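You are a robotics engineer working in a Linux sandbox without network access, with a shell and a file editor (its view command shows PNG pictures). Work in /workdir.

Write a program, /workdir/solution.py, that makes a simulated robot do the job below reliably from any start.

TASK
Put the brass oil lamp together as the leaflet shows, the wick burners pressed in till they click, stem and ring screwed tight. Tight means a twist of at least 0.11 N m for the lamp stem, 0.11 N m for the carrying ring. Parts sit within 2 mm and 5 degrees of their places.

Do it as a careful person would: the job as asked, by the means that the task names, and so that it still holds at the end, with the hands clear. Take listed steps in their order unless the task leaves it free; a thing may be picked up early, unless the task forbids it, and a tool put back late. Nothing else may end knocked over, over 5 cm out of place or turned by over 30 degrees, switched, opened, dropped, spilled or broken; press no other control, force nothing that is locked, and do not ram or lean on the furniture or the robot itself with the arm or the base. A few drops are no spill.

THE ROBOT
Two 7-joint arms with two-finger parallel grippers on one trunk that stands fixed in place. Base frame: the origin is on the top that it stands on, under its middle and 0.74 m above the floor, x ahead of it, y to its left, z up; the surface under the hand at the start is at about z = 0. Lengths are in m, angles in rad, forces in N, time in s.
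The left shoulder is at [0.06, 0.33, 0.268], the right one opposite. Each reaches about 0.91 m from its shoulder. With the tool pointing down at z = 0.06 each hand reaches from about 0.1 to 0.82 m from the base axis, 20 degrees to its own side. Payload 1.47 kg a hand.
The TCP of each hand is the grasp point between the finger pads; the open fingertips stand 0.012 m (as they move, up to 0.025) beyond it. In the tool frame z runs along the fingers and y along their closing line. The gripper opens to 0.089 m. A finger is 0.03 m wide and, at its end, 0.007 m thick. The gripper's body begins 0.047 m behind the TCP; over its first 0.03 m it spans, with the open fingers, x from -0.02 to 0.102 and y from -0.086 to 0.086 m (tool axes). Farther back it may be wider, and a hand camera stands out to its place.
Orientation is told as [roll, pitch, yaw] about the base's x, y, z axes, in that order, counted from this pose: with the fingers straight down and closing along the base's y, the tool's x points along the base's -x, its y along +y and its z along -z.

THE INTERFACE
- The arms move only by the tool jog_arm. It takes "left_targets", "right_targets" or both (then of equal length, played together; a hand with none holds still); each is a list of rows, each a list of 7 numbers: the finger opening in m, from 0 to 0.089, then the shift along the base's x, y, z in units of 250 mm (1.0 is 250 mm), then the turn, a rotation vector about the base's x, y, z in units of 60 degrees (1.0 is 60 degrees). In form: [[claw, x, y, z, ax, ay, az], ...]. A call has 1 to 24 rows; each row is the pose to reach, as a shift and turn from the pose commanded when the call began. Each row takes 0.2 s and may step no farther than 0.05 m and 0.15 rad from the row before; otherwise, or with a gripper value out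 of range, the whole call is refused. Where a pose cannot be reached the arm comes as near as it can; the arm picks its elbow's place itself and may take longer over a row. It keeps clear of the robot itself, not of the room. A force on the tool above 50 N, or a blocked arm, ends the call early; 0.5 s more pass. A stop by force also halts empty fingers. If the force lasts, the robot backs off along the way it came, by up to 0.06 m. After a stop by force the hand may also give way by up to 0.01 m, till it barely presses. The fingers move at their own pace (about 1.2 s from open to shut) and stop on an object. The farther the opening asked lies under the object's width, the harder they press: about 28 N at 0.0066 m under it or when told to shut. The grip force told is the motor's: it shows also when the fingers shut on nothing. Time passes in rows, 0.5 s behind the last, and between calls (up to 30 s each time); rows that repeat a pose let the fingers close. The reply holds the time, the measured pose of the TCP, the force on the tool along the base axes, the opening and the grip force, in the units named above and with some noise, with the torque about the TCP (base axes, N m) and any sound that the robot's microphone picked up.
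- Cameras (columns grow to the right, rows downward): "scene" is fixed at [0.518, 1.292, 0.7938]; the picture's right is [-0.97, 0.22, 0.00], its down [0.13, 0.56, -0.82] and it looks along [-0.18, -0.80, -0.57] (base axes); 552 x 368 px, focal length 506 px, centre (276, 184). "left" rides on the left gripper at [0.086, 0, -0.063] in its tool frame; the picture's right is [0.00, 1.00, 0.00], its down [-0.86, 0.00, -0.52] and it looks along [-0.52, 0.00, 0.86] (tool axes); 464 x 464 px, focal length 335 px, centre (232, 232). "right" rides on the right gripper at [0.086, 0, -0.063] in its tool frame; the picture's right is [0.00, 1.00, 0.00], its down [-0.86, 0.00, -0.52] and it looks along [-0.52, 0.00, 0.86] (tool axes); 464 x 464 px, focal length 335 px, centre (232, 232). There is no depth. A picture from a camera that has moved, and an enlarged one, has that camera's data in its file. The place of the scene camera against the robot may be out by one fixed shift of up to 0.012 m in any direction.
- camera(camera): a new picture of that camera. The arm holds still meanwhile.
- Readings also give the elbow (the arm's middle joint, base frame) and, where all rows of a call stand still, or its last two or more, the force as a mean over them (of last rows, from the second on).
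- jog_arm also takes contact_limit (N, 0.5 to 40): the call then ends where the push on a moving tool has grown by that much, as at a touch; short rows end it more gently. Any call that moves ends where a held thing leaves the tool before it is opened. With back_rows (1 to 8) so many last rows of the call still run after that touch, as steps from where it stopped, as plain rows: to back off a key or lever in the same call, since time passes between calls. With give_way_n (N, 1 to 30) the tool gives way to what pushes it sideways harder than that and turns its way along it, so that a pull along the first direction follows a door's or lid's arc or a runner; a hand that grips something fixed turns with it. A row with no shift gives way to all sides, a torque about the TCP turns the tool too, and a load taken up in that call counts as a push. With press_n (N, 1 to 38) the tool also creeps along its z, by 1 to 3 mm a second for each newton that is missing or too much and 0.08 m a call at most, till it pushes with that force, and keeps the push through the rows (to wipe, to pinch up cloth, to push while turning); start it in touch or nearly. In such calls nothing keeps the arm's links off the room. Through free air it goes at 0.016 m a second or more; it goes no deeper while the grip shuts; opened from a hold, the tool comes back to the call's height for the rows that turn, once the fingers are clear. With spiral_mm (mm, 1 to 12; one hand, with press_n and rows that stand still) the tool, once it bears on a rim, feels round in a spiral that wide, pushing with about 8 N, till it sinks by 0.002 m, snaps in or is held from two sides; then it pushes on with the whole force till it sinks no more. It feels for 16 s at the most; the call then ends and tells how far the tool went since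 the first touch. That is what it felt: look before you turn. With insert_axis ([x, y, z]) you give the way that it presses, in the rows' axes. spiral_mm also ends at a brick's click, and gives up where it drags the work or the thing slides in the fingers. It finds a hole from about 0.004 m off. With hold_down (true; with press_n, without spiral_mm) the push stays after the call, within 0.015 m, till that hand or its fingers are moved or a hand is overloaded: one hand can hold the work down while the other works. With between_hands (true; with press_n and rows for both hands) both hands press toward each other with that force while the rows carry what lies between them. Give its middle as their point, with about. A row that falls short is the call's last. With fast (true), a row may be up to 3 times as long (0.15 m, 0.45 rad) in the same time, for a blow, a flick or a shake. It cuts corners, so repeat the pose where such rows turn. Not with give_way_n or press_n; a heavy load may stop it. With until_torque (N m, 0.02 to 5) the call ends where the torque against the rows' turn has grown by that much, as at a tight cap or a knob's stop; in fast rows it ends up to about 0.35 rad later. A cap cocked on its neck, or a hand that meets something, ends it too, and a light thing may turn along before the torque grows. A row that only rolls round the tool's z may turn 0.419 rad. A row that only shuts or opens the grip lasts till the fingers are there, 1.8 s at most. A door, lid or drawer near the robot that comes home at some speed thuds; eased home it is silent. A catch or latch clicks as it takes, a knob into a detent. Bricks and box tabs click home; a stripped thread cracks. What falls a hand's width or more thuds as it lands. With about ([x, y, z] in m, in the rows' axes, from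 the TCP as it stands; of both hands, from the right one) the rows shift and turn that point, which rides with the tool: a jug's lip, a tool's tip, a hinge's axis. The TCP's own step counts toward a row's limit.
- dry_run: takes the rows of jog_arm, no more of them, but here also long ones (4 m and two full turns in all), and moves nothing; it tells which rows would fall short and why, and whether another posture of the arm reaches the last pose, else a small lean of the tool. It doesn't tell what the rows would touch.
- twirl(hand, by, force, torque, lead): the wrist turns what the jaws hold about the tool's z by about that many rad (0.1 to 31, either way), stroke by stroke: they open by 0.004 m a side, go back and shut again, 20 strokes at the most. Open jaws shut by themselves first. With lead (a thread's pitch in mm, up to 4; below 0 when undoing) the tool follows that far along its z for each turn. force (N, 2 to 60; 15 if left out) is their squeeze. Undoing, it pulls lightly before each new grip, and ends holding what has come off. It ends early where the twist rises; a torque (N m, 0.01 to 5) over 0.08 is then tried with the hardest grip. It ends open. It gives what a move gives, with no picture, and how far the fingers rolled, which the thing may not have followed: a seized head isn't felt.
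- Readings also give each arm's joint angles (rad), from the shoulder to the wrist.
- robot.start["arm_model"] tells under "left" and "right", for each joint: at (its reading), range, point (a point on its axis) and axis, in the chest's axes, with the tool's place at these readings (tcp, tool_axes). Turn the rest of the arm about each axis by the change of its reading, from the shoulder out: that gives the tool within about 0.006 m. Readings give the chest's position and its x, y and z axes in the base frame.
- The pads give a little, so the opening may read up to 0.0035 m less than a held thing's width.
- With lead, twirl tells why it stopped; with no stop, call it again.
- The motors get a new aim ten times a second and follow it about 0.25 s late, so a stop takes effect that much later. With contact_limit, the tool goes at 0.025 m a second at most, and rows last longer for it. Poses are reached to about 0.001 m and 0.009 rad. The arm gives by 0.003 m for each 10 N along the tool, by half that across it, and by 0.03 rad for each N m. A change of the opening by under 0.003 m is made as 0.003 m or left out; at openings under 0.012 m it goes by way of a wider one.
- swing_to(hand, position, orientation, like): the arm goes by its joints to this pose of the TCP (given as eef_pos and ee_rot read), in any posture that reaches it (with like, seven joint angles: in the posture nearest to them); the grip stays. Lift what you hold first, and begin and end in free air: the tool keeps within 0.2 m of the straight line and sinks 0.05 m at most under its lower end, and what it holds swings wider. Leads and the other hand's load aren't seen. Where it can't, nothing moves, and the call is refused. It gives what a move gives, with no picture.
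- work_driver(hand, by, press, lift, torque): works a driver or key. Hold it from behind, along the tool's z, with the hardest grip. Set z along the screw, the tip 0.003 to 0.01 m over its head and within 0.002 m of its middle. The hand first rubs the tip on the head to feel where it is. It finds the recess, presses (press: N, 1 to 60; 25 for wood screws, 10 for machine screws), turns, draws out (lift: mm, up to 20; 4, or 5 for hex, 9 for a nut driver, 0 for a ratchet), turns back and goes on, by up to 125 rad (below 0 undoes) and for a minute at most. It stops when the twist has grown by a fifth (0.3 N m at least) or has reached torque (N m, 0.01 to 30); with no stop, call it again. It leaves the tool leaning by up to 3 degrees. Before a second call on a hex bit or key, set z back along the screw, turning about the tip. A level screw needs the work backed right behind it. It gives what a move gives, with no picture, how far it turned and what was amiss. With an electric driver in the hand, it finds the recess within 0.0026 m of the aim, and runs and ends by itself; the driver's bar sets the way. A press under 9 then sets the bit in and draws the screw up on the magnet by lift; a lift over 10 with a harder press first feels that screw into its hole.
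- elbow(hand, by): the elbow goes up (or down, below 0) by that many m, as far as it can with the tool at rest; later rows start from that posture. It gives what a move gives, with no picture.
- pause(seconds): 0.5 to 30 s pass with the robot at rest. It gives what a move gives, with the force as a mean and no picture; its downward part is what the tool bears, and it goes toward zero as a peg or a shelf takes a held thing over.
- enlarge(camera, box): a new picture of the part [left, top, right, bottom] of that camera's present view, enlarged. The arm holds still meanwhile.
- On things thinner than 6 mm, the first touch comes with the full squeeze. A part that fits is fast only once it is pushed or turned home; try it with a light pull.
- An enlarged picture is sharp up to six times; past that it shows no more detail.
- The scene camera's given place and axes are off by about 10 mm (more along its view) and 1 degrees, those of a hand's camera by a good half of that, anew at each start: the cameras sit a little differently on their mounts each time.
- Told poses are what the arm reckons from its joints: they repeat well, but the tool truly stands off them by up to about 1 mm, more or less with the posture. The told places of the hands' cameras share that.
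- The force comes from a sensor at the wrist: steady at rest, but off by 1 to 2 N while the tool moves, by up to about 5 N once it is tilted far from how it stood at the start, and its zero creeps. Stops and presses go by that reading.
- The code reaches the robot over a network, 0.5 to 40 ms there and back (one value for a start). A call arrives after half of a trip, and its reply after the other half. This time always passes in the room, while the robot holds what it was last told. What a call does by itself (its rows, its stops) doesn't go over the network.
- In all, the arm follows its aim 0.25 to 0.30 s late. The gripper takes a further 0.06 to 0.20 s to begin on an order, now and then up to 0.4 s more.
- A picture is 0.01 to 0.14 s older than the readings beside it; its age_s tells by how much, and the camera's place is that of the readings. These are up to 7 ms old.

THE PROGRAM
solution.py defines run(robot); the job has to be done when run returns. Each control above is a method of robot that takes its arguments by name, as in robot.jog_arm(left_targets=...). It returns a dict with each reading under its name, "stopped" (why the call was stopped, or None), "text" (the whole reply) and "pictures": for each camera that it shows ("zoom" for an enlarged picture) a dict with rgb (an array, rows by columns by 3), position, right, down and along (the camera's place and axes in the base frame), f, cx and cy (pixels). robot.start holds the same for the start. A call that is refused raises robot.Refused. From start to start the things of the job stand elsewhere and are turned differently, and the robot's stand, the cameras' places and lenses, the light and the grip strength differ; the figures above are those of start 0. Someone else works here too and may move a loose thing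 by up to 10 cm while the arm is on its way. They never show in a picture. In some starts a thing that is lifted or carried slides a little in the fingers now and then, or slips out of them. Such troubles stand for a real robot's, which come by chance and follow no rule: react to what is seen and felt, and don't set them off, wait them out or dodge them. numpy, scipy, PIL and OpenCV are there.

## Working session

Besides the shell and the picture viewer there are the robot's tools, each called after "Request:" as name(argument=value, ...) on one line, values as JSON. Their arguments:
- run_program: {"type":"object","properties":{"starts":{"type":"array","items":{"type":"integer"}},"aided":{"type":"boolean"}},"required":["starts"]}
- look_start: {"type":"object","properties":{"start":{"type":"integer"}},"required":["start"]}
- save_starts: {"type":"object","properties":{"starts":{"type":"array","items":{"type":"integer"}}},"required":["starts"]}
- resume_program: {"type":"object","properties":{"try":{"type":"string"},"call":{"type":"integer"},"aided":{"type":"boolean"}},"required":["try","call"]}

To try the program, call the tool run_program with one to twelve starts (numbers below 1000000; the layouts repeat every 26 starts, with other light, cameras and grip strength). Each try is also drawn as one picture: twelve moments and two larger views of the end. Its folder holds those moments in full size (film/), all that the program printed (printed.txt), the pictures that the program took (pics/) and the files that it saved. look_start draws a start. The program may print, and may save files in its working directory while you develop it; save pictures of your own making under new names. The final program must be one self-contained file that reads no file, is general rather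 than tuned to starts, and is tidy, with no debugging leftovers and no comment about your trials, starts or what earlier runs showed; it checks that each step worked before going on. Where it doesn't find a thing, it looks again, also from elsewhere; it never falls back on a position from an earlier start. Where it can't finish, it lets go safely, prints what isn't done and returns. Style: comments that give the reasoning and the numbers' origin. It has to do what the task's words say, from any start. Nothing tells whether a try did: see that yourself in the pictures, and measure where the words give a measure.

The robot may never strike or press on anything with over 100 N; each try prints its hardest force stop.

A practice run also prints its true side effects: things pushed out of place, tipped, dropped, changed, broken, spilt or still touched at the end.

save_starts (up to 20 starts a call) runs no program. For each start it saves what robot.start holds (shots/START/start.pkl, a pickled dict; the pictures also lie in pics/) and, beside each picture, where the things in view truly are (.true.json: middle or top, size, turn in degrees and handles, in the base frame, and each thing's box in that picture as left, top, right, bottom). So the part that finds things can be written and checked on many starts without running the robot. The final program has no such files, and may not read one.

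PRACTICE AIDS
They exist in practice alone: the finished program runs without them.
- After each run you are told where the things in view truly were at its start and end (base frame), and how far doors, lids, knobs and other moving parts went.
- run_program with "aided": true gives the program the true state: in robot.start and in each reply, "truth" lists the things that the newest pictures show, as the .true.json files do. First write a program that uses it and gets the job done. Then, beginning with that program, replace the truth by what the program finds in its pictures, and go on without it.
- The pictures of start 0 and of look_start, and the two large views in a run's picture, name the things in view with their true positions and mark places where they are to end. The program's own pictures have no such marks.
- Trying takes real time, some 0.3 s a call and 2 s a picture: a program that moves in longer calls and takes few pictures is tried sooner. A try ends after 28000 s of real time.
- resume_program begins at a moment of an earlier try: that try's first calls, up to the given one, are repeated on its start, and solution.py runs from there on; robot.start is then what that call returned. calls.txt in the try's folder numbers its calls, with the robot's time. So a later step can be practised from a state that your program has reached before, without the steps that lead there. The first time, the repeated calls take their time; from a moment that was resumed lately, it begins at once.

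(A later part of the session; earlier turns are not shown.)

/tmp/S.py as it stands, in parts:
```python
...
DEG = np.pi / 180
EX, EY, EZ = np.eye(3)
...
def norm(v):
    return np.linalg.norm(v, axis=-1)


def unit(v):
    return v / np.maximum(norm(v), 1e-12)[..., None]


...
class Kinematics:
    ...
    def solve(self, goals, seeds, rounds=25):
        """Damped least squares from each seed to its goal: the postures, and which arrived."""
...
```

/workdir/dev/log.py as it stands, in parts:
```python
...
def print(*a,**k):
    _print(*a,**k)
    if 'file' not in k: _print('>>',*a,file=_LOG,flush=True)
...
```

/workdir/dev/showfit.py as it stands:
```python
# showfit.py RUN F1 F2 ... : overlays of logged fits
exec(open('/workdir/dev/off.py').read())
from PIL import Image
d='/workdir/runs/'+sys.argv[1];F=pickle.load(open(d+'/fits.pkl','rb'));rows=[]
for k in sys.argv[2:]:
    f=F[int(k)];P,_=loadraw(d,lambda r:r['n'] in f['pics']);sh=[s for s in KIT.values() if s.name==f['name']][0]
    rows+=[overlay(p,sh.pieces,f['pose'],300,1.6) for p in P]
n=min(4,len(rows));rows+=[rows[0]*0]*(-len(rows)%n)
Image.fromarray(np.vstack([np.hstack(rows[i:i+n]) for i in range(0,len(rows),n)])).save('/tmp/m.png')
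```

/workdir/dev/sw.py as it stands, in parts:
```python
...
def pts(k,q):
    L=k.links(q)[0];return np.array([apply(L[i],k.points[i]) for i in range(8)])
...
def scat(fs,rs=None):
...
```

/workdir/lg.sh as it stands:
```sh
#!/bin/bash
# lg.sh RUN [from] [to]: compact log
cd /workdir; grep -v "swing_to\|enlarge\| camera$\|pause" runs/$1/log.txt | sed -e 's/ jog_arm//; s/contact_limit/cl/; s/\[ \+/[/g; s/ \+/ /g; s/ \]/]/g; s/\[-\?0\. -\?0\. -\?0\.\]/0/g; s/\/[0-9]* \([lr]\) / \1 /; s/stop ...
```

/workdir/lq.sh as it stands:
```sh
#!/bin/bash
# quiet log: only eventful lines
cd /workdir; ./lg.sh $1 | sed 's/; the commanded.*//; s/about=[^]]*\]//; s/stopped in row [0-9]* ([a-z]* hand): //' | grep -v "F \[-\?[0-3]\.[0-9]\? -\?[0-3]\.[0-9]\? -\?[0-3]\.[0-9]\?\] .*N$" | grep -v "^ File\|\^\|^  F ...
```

View /tmp/m.png

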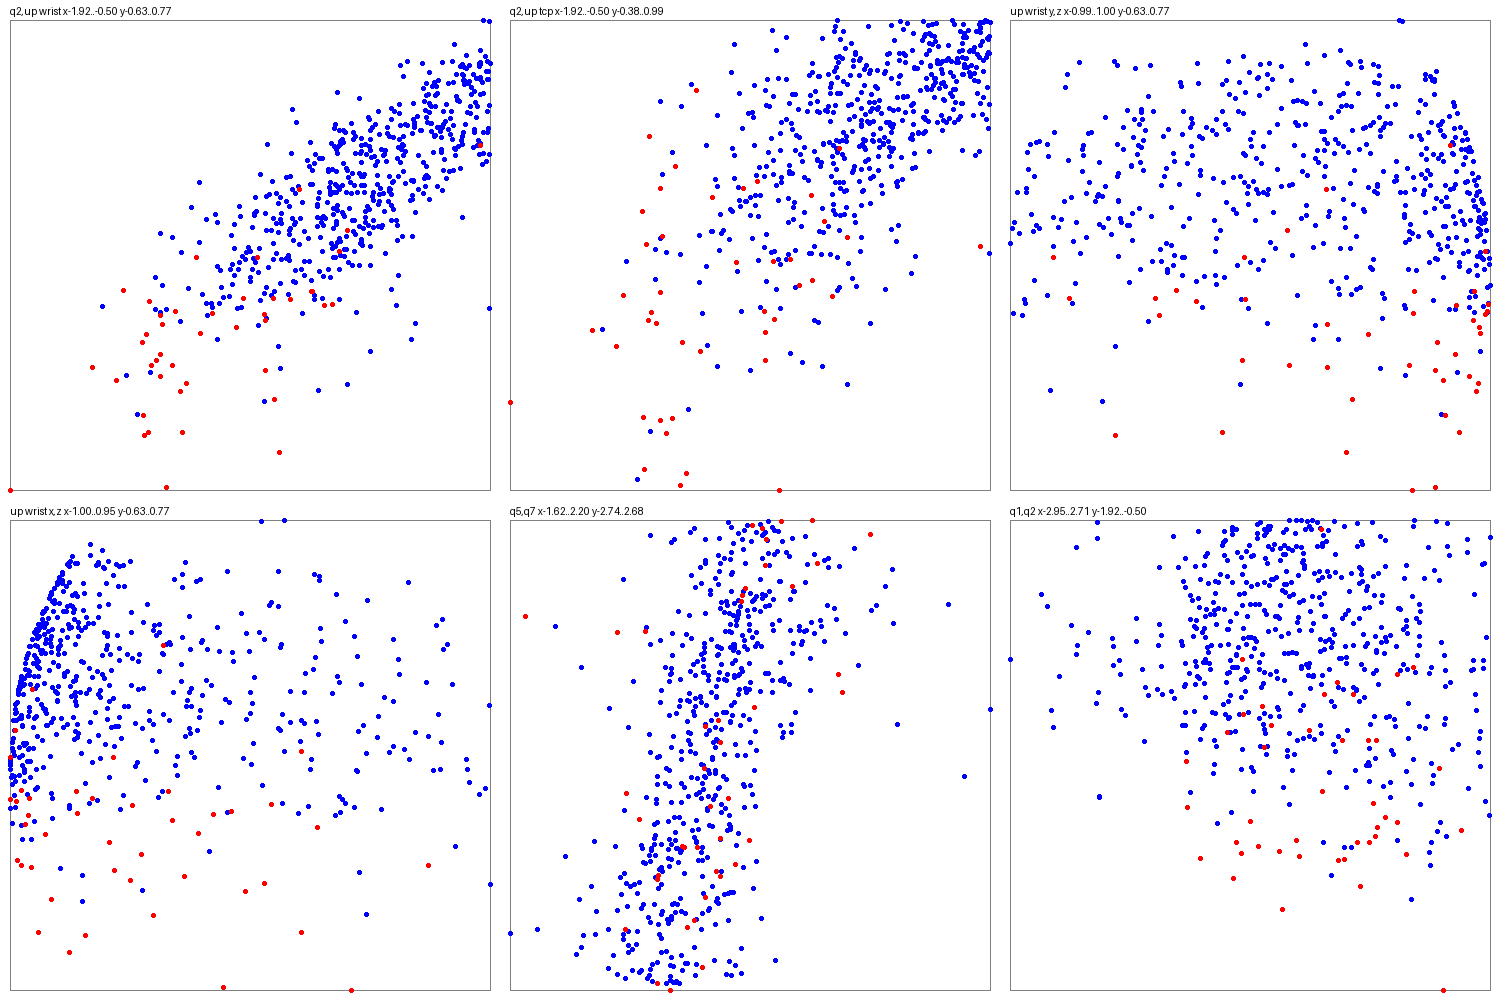

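```bash
cd /workdir && export OMP_NUM_THREADS=1 OPENBLAS_NUM_THREADS=1; cat > /tmp/a.py <<'E'
exec(open('/workdir/dev/sw.py').read())
def up(P,j=5):
    u=unit(P[j]-P[0]);e=P[3]-P[0];return unit(e-u*(e@u))
def sw(P):
    u=unit(P[5]-P[0]);r=unit(EZ-u*u[2]);e=up(P);return np.arctan2(np.cross(r,e)@u,r@e)/DEG
for s in sorted(rows,key=lambda s:-up(s['P'])[2]):
  if (s['bad'] and up(s['P'])[2]>-0.12) or (not s['bad'] and up(s['P'])[2]<-0.12):
    P1=None if s['q1'] is None else pts(s['k'],s['q1'])*(1,s['sg'],1)
    print('BAD' if s['bad'] else 'ok ',s['hand'][0],'%.2f sw%.0f'%(up(s['P'])[2],sw(s['P'])),s['q0'],s['like'],s['q1'],'sw%.0f'%sw(P1) if P1 is not None else '',s['P'][7])
print(np.histogram([abs(sw(s['P'])) for s in rows if not s['bad']],np.arange(0,181,15))[0])
print(np.histogram([abs(sw(s['P'])) for s in rows if s['bad']],np.arange(0,181,15))[0])
E
python3 /tmp/a.py 024
```

```text
BAD r 0.40 sw37 [ 1.42  0.01  0.3   1.12  1.43 -1.16 -0.53] [ 0.72 -0.53  0.63  1.67  1.03 -0.95  0.69] [ 1.25 -0.38  0.41  1.62  0.89 -1.16  0.46] sw17 [0.15 0.09 0.92]
BAD r 0.27 sw70 [-0.44 -0.78  0.39  1.45 -0.18  1.1   1.58] [ 0.02 -1.07  0.97  2.23  0.63 -0.75  1.92] None  [ 0.08 -0.08  0.75]
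BAD r 0.27 sw70 [ 1.25 -0.38  0.41  1.62  0.89 -1.16  0.46] [ 0.02 -1.07  0.97  2.23  0.63 -0.75  1.92] [ 0.33 -0.64  1.06  2.13  0.76 -1.04  1.36] sw41 [ 0.08 -0.08  0.75]
BAD r 0.15 sw74 [-0.44 -0.78  0.39  1.45 -0.18  1.1   1.58] [-0.21 -0.92  0.68  1.84  0.23  0.17  1.75] [ 1.42  0.01  0.3   1.12  1.43 -1.16 -0.53] sw-0 [ 0.26 -0.04  0.82]
BAD r 0.08 sw-42 [ 1.89 -0.38 -0.28  1.93 -0.17  1.66 -0.73] [ 1.81 -0.95 -0.09  1.95 -0.07  1.67 -0.18] [ 1.51 -0.42 -0.04  1.45 -3.03 -1.65  2.76] sw-3 [0.06 0.11 0.55]
BAD r 0.07 sw-83 [-0.13 -0.76 -0.27  2.22 -0.03  1.61  0.26] [-0.86 -1.37 -0.58  2.56  0.23  1.73  1.81] [-1.01 -1.29 -0.55  2.56  0.3   1.77  1.68] sw-74 [0.14 0.45 0.37]
BAD l 0.07 sw-72 [ 0.23 -0.76  0.35  1.66  0.3   0.98  0.37] [ 0.05 -1.19 -0.22  2.31  0.99  0.77  0.9 ] [-0.9  -1.04 -0.09  2.26  1.56  1.53  0.7 ] sw-23 [0.32 0.33 0.7 ]
BAD r -0.03 sw93 [ 0.17 -0.68  0.35  2.09  0.64  1.33  2.47] [-0.32 -1.59  0.74  2.75  1.25  1.18  2.52] [-0.06 -1.37  0.7   2.78  1.05  0.89  2.64] sw73 [0.32 0.09 0.33]
BAD l -0.03 sw-176 [-0.24 -0.4  -0.06  2.21  0.41  2.1   0.55] [ 0.76 -1.03 -0.    1.88 -0.03  2.31 -0.62] None  [0.1 0.3 0.5]
BAD l -0.04 sw102 [ 0.51 -0.62  0.61  2.1   0.32  1.68 -0.19] [ 1.09 -1.03  0.2   1.87  0.06  1.8  -1.42] [ 0.01  0.9   3.05  1.74 -0.8   2.42 -0.17] sw-82 [0.06 0.15 0.56]
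BAD l -0.05 sw126 [ 0.28 -0.61  0.14  2.51  0.74  0.85  1.96] [-0.88 -1.23  0.08  2.19  0.31  1.87  2.62] [ 0.52 -0.75 -0.13  1.92  2.85 -1.65  0.53] sw-18 [0.21 0.36 0.47]
BAD l -0.06 sw-154 [ 0.19 -0.57  0.17  1.98  0.01  1.58 -1.97] [-0.39 -1.14 -0.03  2.04  0.18  2.2  -1.29] None  [0.13 0.32 0.47]
BAD l -0.06 sw-154 [-0.1  -0.86  0.07  2.01  0.09  1.89 -1.63] [-0.39 -1.14 -0.03  2.04  0.18  2.2  -1.29] None  [0.13 0.32 0.47]
BAD l -0.06 sw101 [-0.3  -0.09 -0.05  1.39  0.01  1.86  0.98] [-0.2  -1.09  0.34  1.9   0.42  2.25  2.46] [ 0.26 -0.96  0.3   1.93  0.3   2.11  2.82] sw72 [0.11 0.16 0.48]
BAD r -0.07 sw151 [ 1.16 -0.43  0.01  2.16 -0.05  1.2   0.24] [-0.23 -1.51  0.04  2.61  0.39  1.52  2.59] [ 1.03 -1.   -0.11  2.29  2.73 -1.3   0.52] sw-22 [0.24 0.27 0.4 ]
BAD r -0.07 sw164 [ 1.51 -0.42 -0.04  1.45 -3.03 -1.65  2.76] [ 1.62 -0.97  0.03  1.71 -1.49  0.01  1.57] [ 0.21 -0.82 -0.2   1.45 -1.11 -1.04  2.43] sw-113 [-0.04  0.21  0.97]
BAD l -0.08 sw114 [ 0.1  -0.21 -0.    2.24  0.71  1.38  1.08] [ 0.91 -0.99  0.21  1.73  0.12  1.23 -0.53] [-2.6  -0.77 -0.05  1.63 -1.97  2.56  0.26] sw-25 [0.08 0.09 0.74]
BAD r -0.09 sw105 [ 1.38 -0.96 -0.09  2.48 -0.49  1.08 -2.43] [ 1.38 -1.43  0.37  2.43 -0.2   1.9  -2.02] [ 2.14 -1.18  0.24  2.38 -0.41  2.13 -1.39] sw62 [0.08 0.24 0.4 ]
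BAD r -0.10 sw144 [ 1.12 -0.43 -0.6   1.72 -0.18  1.58 -0.31] [ 0.73 -1.32  0.07  2.27  0.06  1.99  0.12] [ 1.85 -1.29 -0.02  2.25 -0.25  2.09  1.05] sw-165 [0.11 0.25 0.43]
BAD r -0.10 sw154 [ 0.93  0.01  0.06  1.76 -0.53  1.83 -0.88] [ 1.37 -1.17  0.05  2.01  0.02  2.31 -1.37] None  [0.05 0.3  0.47]
BAD r -0.10 sw154 [ 1.16 -0.58  0.05  1.89 -0.26  2.07 -1.12] [ 1.37 -1.17  0.05  2.01  0.02  2.31 -1.37] None  [0.05 0.3  0.47]
BAD l -0.11 sw-104 [-0.2  -1.07 -0.17  2.02 -0.04  2.11  2.16] [-0.29 -1.48 -0.46  2.47  0.25  1.97  1.89] [-0.61 -1.31 -0.42  2.44  0.34  2.07  1.59] sw-84 [0.13 0.34 0.39]
BAD l -0.12 sw-142 [-0.69 -0.67  0.36  2.2   0.25  1.56  2.19] [ 1.27 -1.17 -0.1   1.97 -0.24  2.38 -1.08] [ 0.35 -1.11 -0.03  2.02 -0.15  2.21 -1.89] sw-147 [0.13 0.35 0.47]
ok  l -0.12 sw115 [ 0.69 -1.46 -0.18  2.83  0.41  1.53  1.96] [-0.51 -1.42  0.27  2.37  0.37  2.09  2.63] [-0.53 -1.42  0.27  2.37  0.38  2.09  2.61] sw116 [0.16 0.24 0.37]
ok  l -0.13 sw123 [-0.45 -0.1  -0.06  1.9   0.26  1.45 -1.98] [-0.19 -0.72  0.31  1.12  0.24  1.51 -1.32] [-0.15 -0.72  0.31  1.13  0.2   1.5  -1.31] sw120 [0.22 0.15 0.83]
ok  l -0.13 sw112 [ 0.02 -1.19  0.34  2.34  0.34  1.97  0.03] [ 0.09 -1.19  0.37  1.92  0.3   2.09  0.12] [ 0.08 -1.19  0.37  1.92  0.3   2.09  0.12] sw112 [0.09 0.16 0.49]
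ok  l -0.18 sw168 [ 0.15 -0.26 -0.33  1.97 -0.17  1.65 -0.35] [ 0.34 -0.73  0.06  1.09 -0.    1.59 -1.54] [ 0.35 -0.74  0.06  1.1  -0.02  1.59 -1.53] sw167 [0.19 0.25 0.85]
ok  r -0.18 sw-179 [-1.16 -1.2  -0.15  2.15  0.29  2.66  0.75] [ 0.27 -1.31 -0.    2.12  0.18  2.36 -1.07] [ 0.26 -1.31 -0.    2.12  0.18  2.36 -1.09] sw-179 [0.04 0.29 0.44]
ok  r -0.19 sw-178 [ 0.86 -1.2   0.    2.34 -0.07  1.84 -0.44] [ 0.92 -1.53 -0.01  2.46 -0.06  2.07  0.31] [ 0.88 -1.53 -0.01  2.46 -0.06  2.07  0.27] sw-178 [0.1  0.3  0.37]
ok  l -0.20 sw-144 [-1.93 -1.33 -0.15  2.34  0.18  2.2   1.43] [-2.44 -1.13 -0.16  1.75 -0.53  1.46  1.44] [-2.42 -1.13 -0.16  1.75 -0.55  1.47  1.46] sw-145 [-0.15  0.25  0.7 ]
ok  r -0.21 sw-156 [0.51 0.42 0.11 1.09 0.5  1.79 1.35] [ 1.48 -0.86 -0.13  1.25  0.14  2.33  0.35] [ 1.43 -0.85 -0.14  1.24  0.16  2.34  0.31] sw-154 [0.07 0.29 0.65]
ok  l -0.26 sw-152 [ 0.35 -0.74  0.06  1.1  -0.02  1.59 -1.53] [ 0.71 -1.12 -0.16  1.62  0.5   1.93 -2.39] [ 0.67 -1.12 -0.17  1.62  0.53  1.94 -2.42] sw-150 [0.06 0.25 0.67]
ok  r -0.28 sw163 [ 2.01 -1.55  0.15  2.11  0.03  2.42 -1.68] [ 1.99 -1.51  0.08  2.27  0.12  2.37 -1.94] [ 2.   -1.5   0.09  2.27  0.12  2.37 -1.93] sw163 [0.04 0.37 0.39]
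ok  l -0.28 sw-132 [ 1.08 -1.55 -0.58  2.33 -0.74  2.2   1.3 ] [ 0.84 -1.58 -0.32  2.35  0.04  2.02  1.94] [ 0.75 -1.55 -0.33  2.35  0.07  2.03  1.85] sw-128 [0.12 0.32 0.41]
ok  l -0.31 sw-157 [-2.42 -1.13 -0.16  1.75 -0.55  1.47  1.46] [-2.95 -0.92 -0.17  1.17 -1.25  0.72  1.46] [-2.94 -0.92 -0.16  1.16 -1.26  0.74  1.45] sw-158 [0.14 0.12 1.04]
ok  r -0.33 sw139 [-1.62 -1.36 -0.06  2.2   0.07  2.57 -2.75] [-1.36 -1.01  0.34  1.23  0.14  1.82 -2.57] [-1.29 -0.98  0.39  1.22  0.06  1.83 -2.51] sw133 [0.24 0.3  0.74]
ok  l -0.36 sw120 [-1.89 -0.48  1.1   1.47  0.44  1.88  2.63] [-1.37 -1.17  0.74  1.12  1.87  2.47  1.71] [-1.33 -1.13  0.81  1.13  1.77  2.42  1.7 ] sw115 [ 0.23 -0.18  0.45]
ok  r -0.40 sw159 [ 2.11 -1.42  0.21  2.68 -0.32  1.8  -1.76] [ 2.01 -1.55  0.15  2.12  0.03  2.42 -1.69] [ 2.01 -1.55  0.15  2.11  0.03  2.42 -1.68] sw159 [0.06 0.4  0.42]
ok  r -0.45 sw169 [ 0.2  -1.1  -0.13  1.64  1.11  0.54  0.34] [ 1.73 -1.51  0.09  1.96  0.04  1.67  0.37] [ 1.77 -1.51  0.1   1.96  0.01  1.67  0.41] sw167 [0.01 0.3  0.61]
[510 139  99  93  78  32  25   6   8   3   7   8]
[ 0  0  2  0  4  1  5  4  4  5  9 13]
```

```bash
cd /workdir && export OMP_NUM_THREADS=1 OPENBLAS_NUM_THREADS=1; cat > /tmp/a.py <<'E'
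exec(open('/workdir/dev/sw.py').read())
for s in rows:
    k=s['k'];s['P0']=pts(k,s['q0']);s['low']=min(s['P0'][7,2],s['P'][7,2])
    q,ok=k.solve(s['T'],s['q0']);s['ikd']=np.abs(q[0]-s['like']).max()
scat({'elbow-low, elbow-elbow0':lambda s:(s['P'][3,2]-s['low'],s['P'][3,2]-s['P0'][3,2]),'elbow-tcp1, elbow-elbow0':lambda s:(s['P'][3,2]-s['P'][7,2],s['P'][3,2]-s['P0'][3,2]),'step6, q2':lambda s:(norm((s['like']-s['q0'])[:6]),s['like'][1]),'ikd,q2':lambda s:(min(3,s['ikd']),s['like'][1]),'ikd,dq':lambda s:(min(3,s['ikd']),min(s['dq'],.5))})
E
python3 /tmp/a.py 024
```

```text
(no output)
```

View /tmp/m.png

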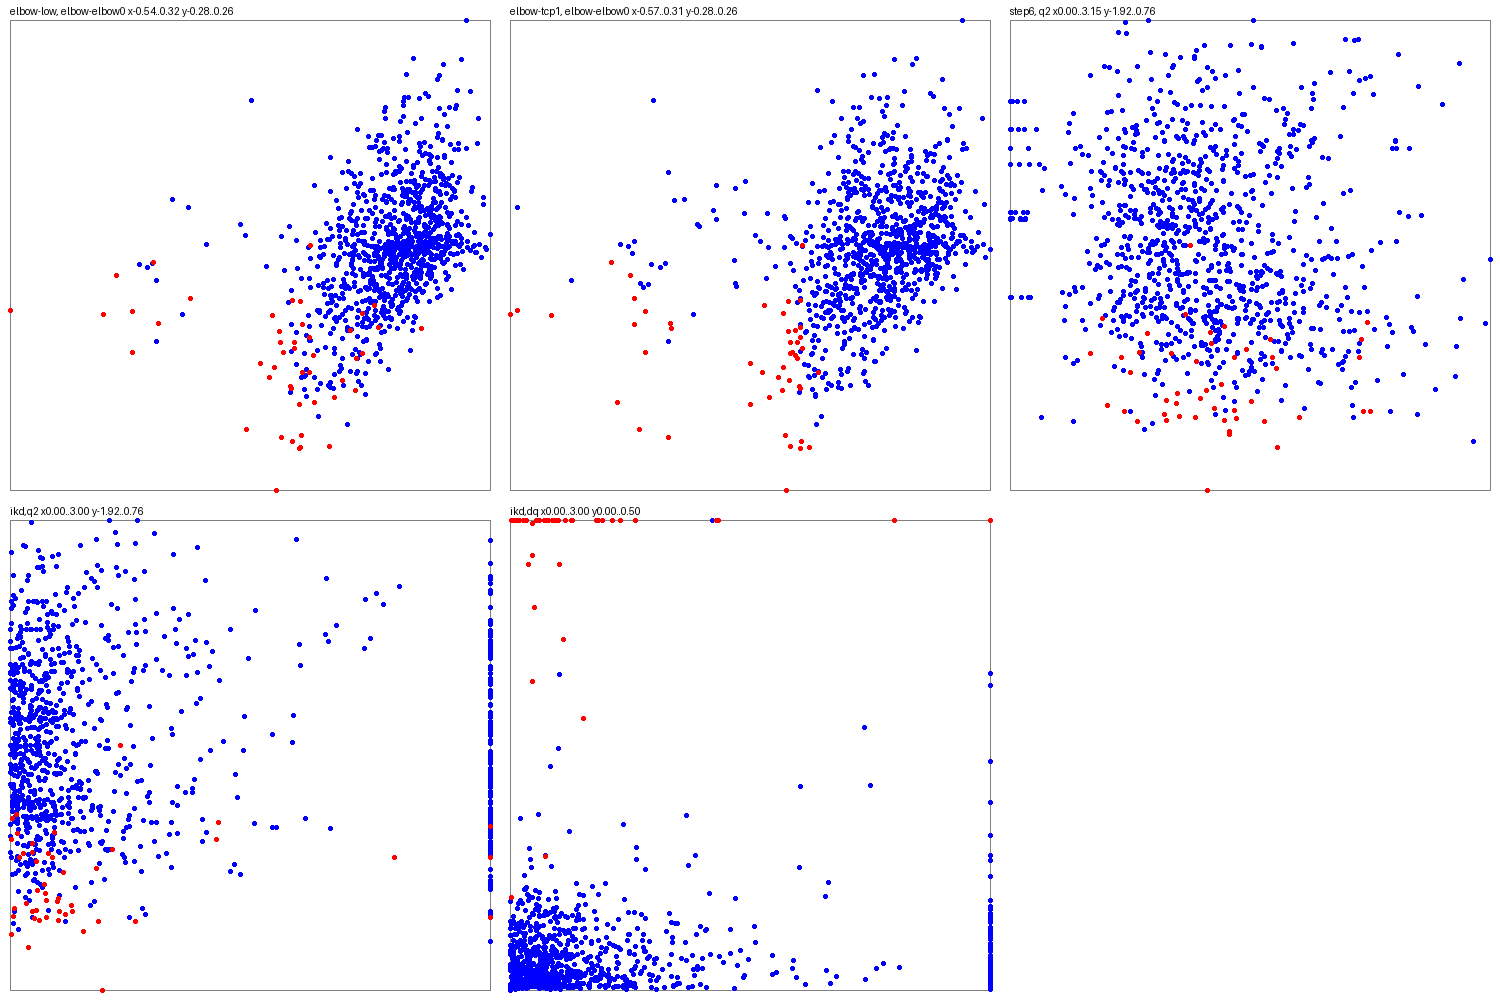

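```bash
cd /workdir; grep -h "dq0.6[89]\|dq0.7[0-3]" runs/023*/log.txt | cut -c1-70 | head -12; echo; ./lq.sh 023_start6 | sed -n '/before font/,$p' | cut -c1-150 | head -48
```

```text
#247 t469/592 r swing_to -> [-253.4  -30.7  498. ] F [-1.2 -0.6  2.8] 
#314 t608/745 l swing_to -> [ 31.2  86.  528.7] F [ 2.3 -0.3 -2.8] M [
#56 t104/252 l swing_to -> [ 59.7 590.  408.2] F [0.  0.  0.2] M [ 0. 
#142 t260/376 l swing_to -> [ 59.5 590.3 408.2] F [-0.4  0.   0.1] M [
#152 t279/394 l swing_to -> [ 61.1 589.6 407.9] F [ 0.2 -0.1  0.3] M [
#351 t635/820 l swing_to -> [ 59.8 590.  408.5] F [ 0.4 -0.2  0.1] M [
#243 t394/524 r swing_to -> [-266.  -287.6  858.5] F [-1.6  1.1  0.2] 
#418 t717/928 l swing_to -> [ 27.3 347.2 627.2] F [ 0.1  0.5 -0.1] M [
#449 t774/996 l swing_to -> [-145.5  472.9  636.4] F [-1.1 -0.2 -0.8] 
#469 t813/1037 r swing_to -> [  59.5 -590.1  408.1] F [0.3 0.3 0.2] M 
#478 t829/1050 r swing_to -> [  60.3 -590.   408.3] F [-0.1  0.5 -0.4]
#524 t906/1136 r swing_to -> [  60.1 -589.6  408.6] F [0.3 0.1 0.2] M 

CHECKPOINT before font 231
 :: recognise font q0.94 [0.99 0.88] [285.9 4.9 0.] lean0.0 yaw32.0 [0s]
 :: plan_transfer font c1.1 r w58 pitch 30>30 roll -0 [9. 14.] [8s]
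 :: measure [243.4 318.7 263.5] lean0.9 yaw29.7 lamp [243. 319.3 40.1] lean0.0 yaw-161.7 [3s]
#264 t432 r 21x w0.048 [-0. -0. -20.2] 0 cl=3 -> [249.8 306.4 279.1] F [0.2 -0.3 -1.3] M [-0.07 0.05 0.04] w56.8/24N CONTACT
#268 t436 r 20x w0.048 [-0. -0. -19.5] 0 cl=3 -> [250.1 306.2 278.7] F [0.2 -0.4 -1.2] M [-0.04 0.04 0.02] w56.8/24N CONTACT
#274 t442 r 20x w0.048 [-0. -0. -19.9] 0 cl=3 -> [250.3 306.4 278.8] F [0.2 0. -1.5] M [-0.04 0.05 0.01] w56.8/24N CONTACT
#280 t448 r 20x w0.048 [-0. -0. -19.6] 0 cl=3 -> [249.6 306.9 278.6] F [0.3 -0.4 -1.8] M [-0.03 0.05 0.01] w56.8/24N CONTACT
#284 t452 r 20x w0.048 [-0. -0. -19.5] 0 cl=3 -> [250.2 305.8 278.7] F [0.4 -0.2 -1.5] M [-0.03 0.05 0.02] w56.8/24N CONTACT
#290 t457 r 20x w0.048 [-0. -0. -19.7] 0 cl=3 -> [250.6 306.1 278.9] F [0. -0.1 -1.4] M [-0.03 0.01 -0.01] w56.8/24N CONTACT
#293 t461 r 20x w0.048 [-0. -0. -19.3] 0 cl=3 -> [249.1 306.4 278.3] F [0.4 -0.1 -1.1] M [-0.05 0.05 0.03] w56.8/24N CONTACT
#299 t466 r 20x w0.048 [-0. -0. -19.4] 0 cl=3 -> [250.9 305.7 278.3] F [0.2 -0.2 -1.6] M [-0.07 0.05 0.02] w56.8/24N CONTACT
#301 t469 r 20x w0.048 [-0. -0. -19.3] 0 cl=3 -> [251.4 305.9 278.1] F [0.1 -0.9 -1.2] M [-0.07 0.02 0.01] w56.8/23N CONTACT
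#307 t475 r 20x w0.048 [-0. -0. -19.3] 0 cl=3 -> [249.1 307.5 278.2] F [0.1 0.1 -1.2] M [-0.04 0.03 0.02] w56.8/23N CONTACT
#309 t480 r 19x w0.048 [-0. -0. -18.2] 0 cl=3 -> [250.4 304.7 266.] F [1.1 -0.3 -2.] M [-0.04 0.01 0.] w56.8/23N CONTACT
#313 t484 r 7x w0.048 [-0. -0. -6.7] 0 cl=3 -> [250.4 307.2 266.8] F [0.4 -0.2 -1.6] M [-0.05 0.06 0.02] w56.8/24N CONTACT
#316 t487 r 8x w0.048 [-0. -0. -7.9] 0 cl=3 -> [249.5 306.5 267.1] F [1.2 0.5 -1.4] M [0.02 0. -0.01] w56.8/23N CONTACT
#319 t491 r 9x w0.048 [-0. -0. -8.] 0 cl=3 -> [250.9 305.2 266.1] F [0.4 0.9 -1.6] M [-0.01 0.02 0.] w56.8/23N CONTACT
>> font: the oil font did not go in
CHECKPOINT freed 320
 :: measure [242.6 317.9 265.2] lean11.5 yaw19.3 lamp [242.7 319. 40.1] lean0.0 yaw-161.7 [7s]
 :: measure [242.8 319.1 264.] lean0.0 yaw30.2 lamp [242.9 319.1 40.1] lean0.0 yaw-161.7 [3s]
 :: measure [242.4 318.6 119.] lean0.0 yaw30.1 lamp [242.4 318.2 40.1] lean0.0 yaw-161.7 [3s]
 :: inspect 1.0 mm high [3s]
CHECKPOINT before burner 1 349
 :: recognise burner 1 q0.92 [0.92 0.92] [160.6 -172.3 7.] lean90.0 yaw138.7 [0s]
 :: plan_transfer burner 1 c3.0 l w14 pitch -0>-90 roll 0 [12. 21.] [6s]
>> burner 1: there is no place to look from
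CHECKPOINT freed 373
>> burner 1: there is no place to look from
CHECKPOINT freed 376
>> burner 1: there is no place to look from
CHECKPOINT freed 376
>> burner 1: there is no place to look from
CHECKPOINT freed 379
>> burner 1: there is no place to look from
CHECKPOINT freed 379
>> burner 1: there is no place to look from
CHECKPOINT freed 382
>> burner 1: there is no place to look from
CHECKPOINT freed 382
>> burner 1: there is no place to look from
>> Stopped, because there is no place to look from. Not mounted: shield, lid, ring, burner 1, burner 2, burner 3.
CHECKPOINT freed 385
```

View /workdir/runs/023_start6/film.png

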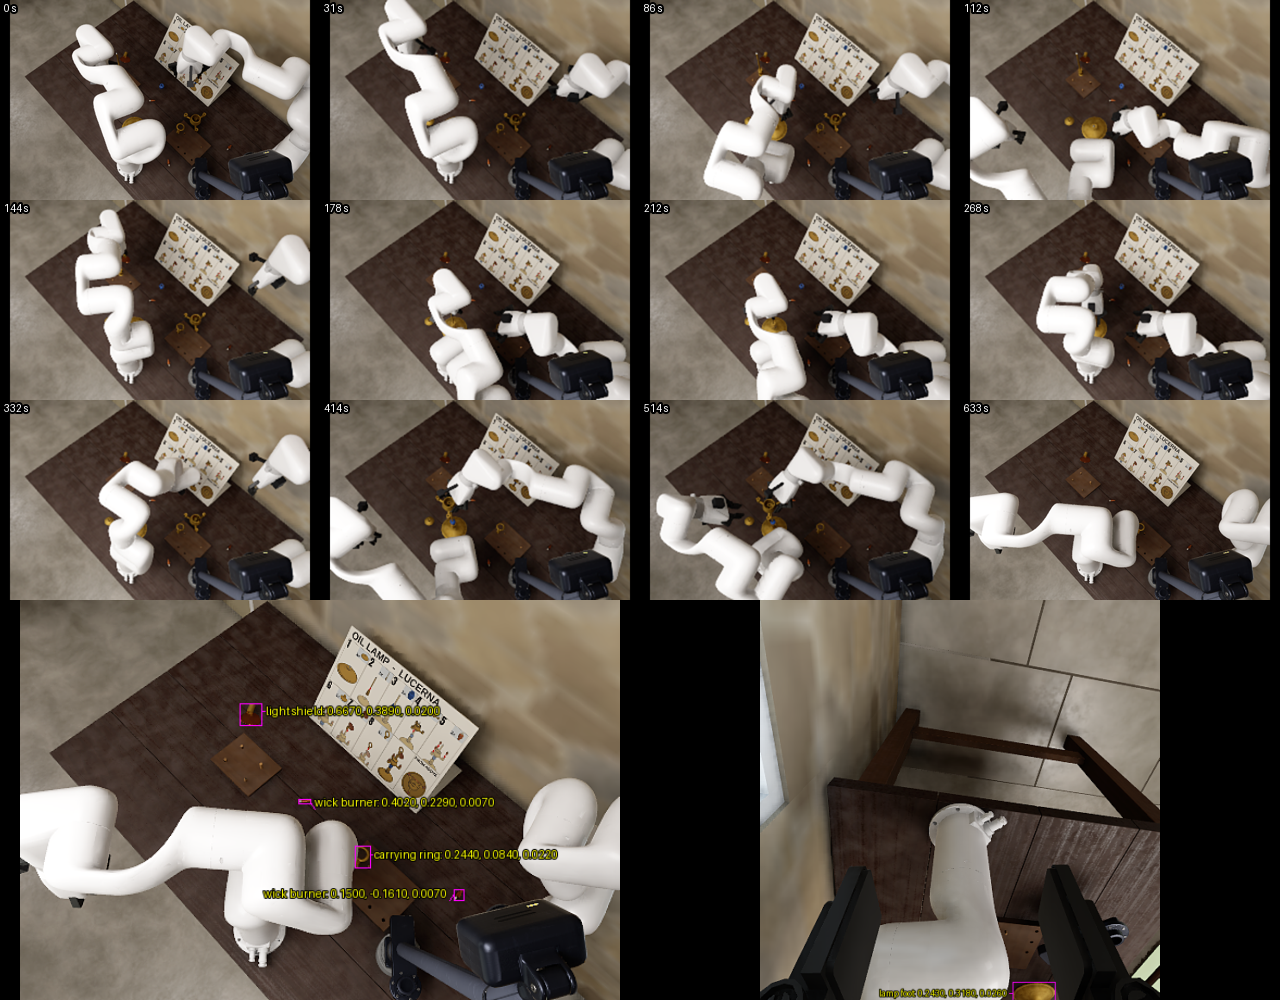

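```bash
cd /workdir && ./lg.sh 023_start6 | sed -n '/^#24[0-9]/,/^#264/p;/CHECKPOINT freed 320/,/before burner/p' | cut -c1-170; python3 dev/showfit.py 023_start6 $(grep -o "F[0-9]* oil font" runs/023_start6/log.txt | head -3 | cut -d' ' -f1 | tr -d F)
```

```text
#240 t397 r 1x w0.072 [0.4 0.5 -13.7] [-0.2 -0. 0.1] -> [294.2 -6.9 89.2] F [0.2 -0.1 0.] M [0. 0.04 0.01] w72.1/0N
#242 t398 r 2x w0.072 [-0.6 -0.8 -21.6] [0.3 -0.1 0.1] cl=6 -> [293.2 -8.3 66.8] F [0.2 -0.1 0.3] M [-0.02 0.03 0.01] w72.1/0N
#244 t401 r 6x w0.072 [-0. -0. -28.5] 0 cl=4 -> [294.2 -8.6 39.] F [0.4 0. 0.1] M [-0.02 0.06 0.02] w72.1/0N
#245 t403 r 5x w0.072 [-0. -0. -6.4] 0 cl=4 -> [294. -8. 32.4] F [0.4 0.2 0.4] M [-0.06 0.05 0.04] w72.1/0N
#247 t405 r 2x w0.048 0 0 -> [294. -8.1 32.6] F [0.3 0.1 0.4] M [-0.03 0.02 0.02] w58.0/25N
#248 t407 r 1x w0.048 [0. 0. 20.] 0 cl=15 -> [293.3 -8.3 52.6] F [0.2 -0.1 -2.6] M [-0.02 0.04 0.01] w58.0/26N
#249 t409 r 6x w0.048 [0. 0. 70.] 0 -> [293.9 -8.6 122.5] F [0.3 -0.1 -2.4] M [-0.03 0.04 0.01] w58.0/26N
#252 t415 r 1x w0.048 [0.5 0.1 -18.] [-0.2 0. -0.1] cl=6 -> [251. 305.3 297.] F [0.2 0.2 -1.8] M [-0.08 0. 0.02] w58.0/26N
  F14 lamp stem q1.00 [1.] [242.8 316.2 40.1] lean0.0 yaw-161.7 moved [-0.1 -2.4 -0.] 0 [0s]
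  F15 oil font q0.96 [0.98 0.93] [243.1 317.7 264.3] lean0.9 yaw29.7 moved [0.1 -1. -0.1] [0.1 0.9 -0.4] [0s]
  F16 lamp stem q1.00 [1. 1.] [241.9 318.5 41.2] lean0.1 yaw-161.7 moved [-1. -0.2 1.] [0. 0.1 0.] [0s]
  F17 oil font q0.94 [0.98 0.94 0.87] [242.8 317.8 264.4] lean0.9 yaw29.7 moved [-0.2 -0.9 -0.] [0.2 0.9 -0.4] [0s]
 :: measure [243.4 318.7 263.5] lean0.9 yaw29.7 lamp [243. 319.3 40.1] lean0.0 yaw-161.7 [3s]
#260 t428 r 1x w0.048 [-0.7 0.9 -7.8] [-0.3 -0.9 -0.1] cl=4 -> [251. 306.3 289.] F [0.2 -0.1 -2.2] M [-0.05 0.01 0.01] w56.8/24N
#261 t429 r 1x w0.048 [-0.8 -0.2 -7.3] [0.3 -0.3 0.] cl=4 -> [249.7 306. 281.3] F [0.3 -0.1 -2.4] M [-0.04 0.03 0.02] w56.8/24N
#262 t430 r 1x w0.048 [0.2 0.1 0.] 0 -> [249.7 306. 281.8] F [0.3 -0.1 -2.4] M [-0.04 0.03 0.02] w56.8/24N
#263 t431 r 1x w0.048 [0.2 0.1 -0.] 0 -> [250.5 306.1 281.9] F [0.2 -0.1 -2.4] M [-0.03 0.01 0.] w56.8/23N
#264 t432 r 21x w0.048 [-0. -0. -20.2] 0 cl=3 -> [249.8 306.4 279.1] F [0.2 -0.3 -1.3] M [-0.07 0.05 0.04] w56.8/24N stopped in row 6 (right hand): CONTACT; the commanded
CHECKPOINT freed 320
#321 t494 r 1x w0.048 [-0.4 0.9 -18.2] [0.3 0.1 -0.] cl=6 -> [250.1 305.5 298.3] F [0.3 0.1 -2.5] M [-0.06 0.04 0.01] w56.8/23N
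  F18 lamp stem q1.00 [1.] [241.5 318.1 40.1] lean0.1 yaw-161.7 moved [-1.4 -1.2 -0.1] [-0. 0.1 0.] [0s]
  F19 oil font q0.88 [0.83 0.92] [242.4 317. 265.3] lean11.5 yaw19.6 moved [-2.1 2.2 0.2] [-10. -5.7 -10.6] [0s]
  F20 lamp stem q1.00 [1. 1.] [241.2 318.5 40.7] lean0.1 yaw-161.7 moved [-1.6 -0.7 0.6] [0. 0.1 0.] [0s]
  F21 oil font q0.73 [0.56 0.91 0.67] [242.8 317.4 265.5] lean11.6 yaw20.6 moved [-1.7 2.1 1.8] [0.9 -0.7 -9.4] [4s]
 :: measure [242.6 317.9 265.2] lean11.5 yaw19.3 lamp [242.7 319. 40.1] lean0.0 yaw-161.7 [7s]
#329 t511 r 1x w0.048 [0.4 0. -17.4] [0. -0.2 0.2] cl=6 -> [256.1 303.1 293.7] F [-0.1 -0.4 -2.4] M [-0.01 -0.02 -0.03] w56.8/23N
  F22 lamp stem q1.00 [1.] [241. 319.4 40.] lean0.1 yaw-161.7 moved [-1.6 0.4 -0.2] [-0. 0.1 0.] [0s]
  F23 oil font q0.93 [0.94 0.93] [242.4 318. 264.5] lean0.2 yaw30.2 moved [-0.3 -1. 0.3] [-0.1 -0.1 -0.] [0s]
  F24 lamp stem q1.00 [1. 1.] [241.3 318.3 40.6] lean0.1 yaw-161.7 moved [-1.2 -0.7 0.5] [0. 0.1 0.] [0s]
  F25 oil font q0.91 [0.93 0.93 0.84] [242.1 318.2 264.7] lean0.1 yaw30.2 moved [-0.6 -0.9 0.5] [0. -0.1 -0.] [0s]
 :: measure [242.8 319.1 264.] lean0.0 yaw30.2 lamp [242.9 319.1 40.1] lean0.0 yaw-161.7 [3s]
#336 t522 r 1x w0.048 [-0.1 0. -9.7] 0 cl=4 -> [256.2 303. 284.2] F [0.1 0.2 -2.2] M [-0.09 -0.01 0.02] w56.8/23N
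#337 t523 r 1x w0.048 [-0. 0.1 -6.5] [0.1 -0. -0.1] cl=4 -> [256.5 303.5 278.] F [0.2 0.1 -2.2] M [-0.08 0. 0.01] w56.8/23N
#338 t523 r 1x w0.048 [-0.2 -0.2 -0.] 0 -> [256.2 302.2 277.3] F [0. 0.1 -2.4] M [-0.08 -0.01 0.] w56.8/23N
#339 t524 r 1x w0.048 [-0. 0.5 0.] 0 -> [256.2 303.5 277.8] F [0.1 0. -2.2] M [-0.07 -0.02 0.] w56.8/23N
#340 t525 r 1x w0.048 [-0. -0.2 -0.] 0 -> [256.2 303.4 277.8] F [0.1 -0.1 -2.2] M [-0.06 -0.01 0.] w56.8/23N
#341 t530 r 21x w0.048 [-0. -0. -20.1] 0 cl=3 -> [256.3 302.9 258.1] F [0.4 -0.3 -1.9] M [-0.09 -0.03 0.01] w56.8/23N
#342 t535 r 22x w0.048 [-0. -0. -106.4] 0 cl=8 -> [256. 302.4 150.8] F [0.3 -0.4 -2.1] M [-0.05 -0.01 -0.02] w56.4/23N
#343 t537 r 7x w0.048 [-0. -0. -5.1] 0 cl=2.5 -> [256.1 302.7 147.1] F [0.1 -0.7 -0.7] M [-0.07 -0.02 -0.02] w56.4/23N
#344 t538 r 2x w0.065 0 0 -> [256.2 302.8 146.3] F [-0.1 -0.2 0.2] M [-0.02 0. -0.03] w65.3/0N
#345 t540 r 5x w0.065 [12.9 -16.4 56.3] 0 -> [268.8 286.7 203.1] F [-0.1 -0.2 0.] M [0. 0. -0.04] w65.3/0N
  F26 lamp stem q0.94 [0.95 0.92] [242.5 318.5 39.8] lean0.1 yaw-161.7 moved [-0.2 -0.6 -0.3] [0. 0.1 -0.] [0s]
  F27 oil font q0.89 [0.98 0.81] [242.5 318.5 117.9] lean0.1 yaw30.1 moved [-0.3 -0.2 0.5] [0.1 0.1 -0.1] [0s]
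 :: measure [242.4 318.6 119.] lean0.0 yaw30.1 lamp [242.4 318.2 40.1] lean0.0 yaw-161.7 [3s]
 :: inspect 1.0 mm high [3s]
CHECKPOINT before burner 1 349
```

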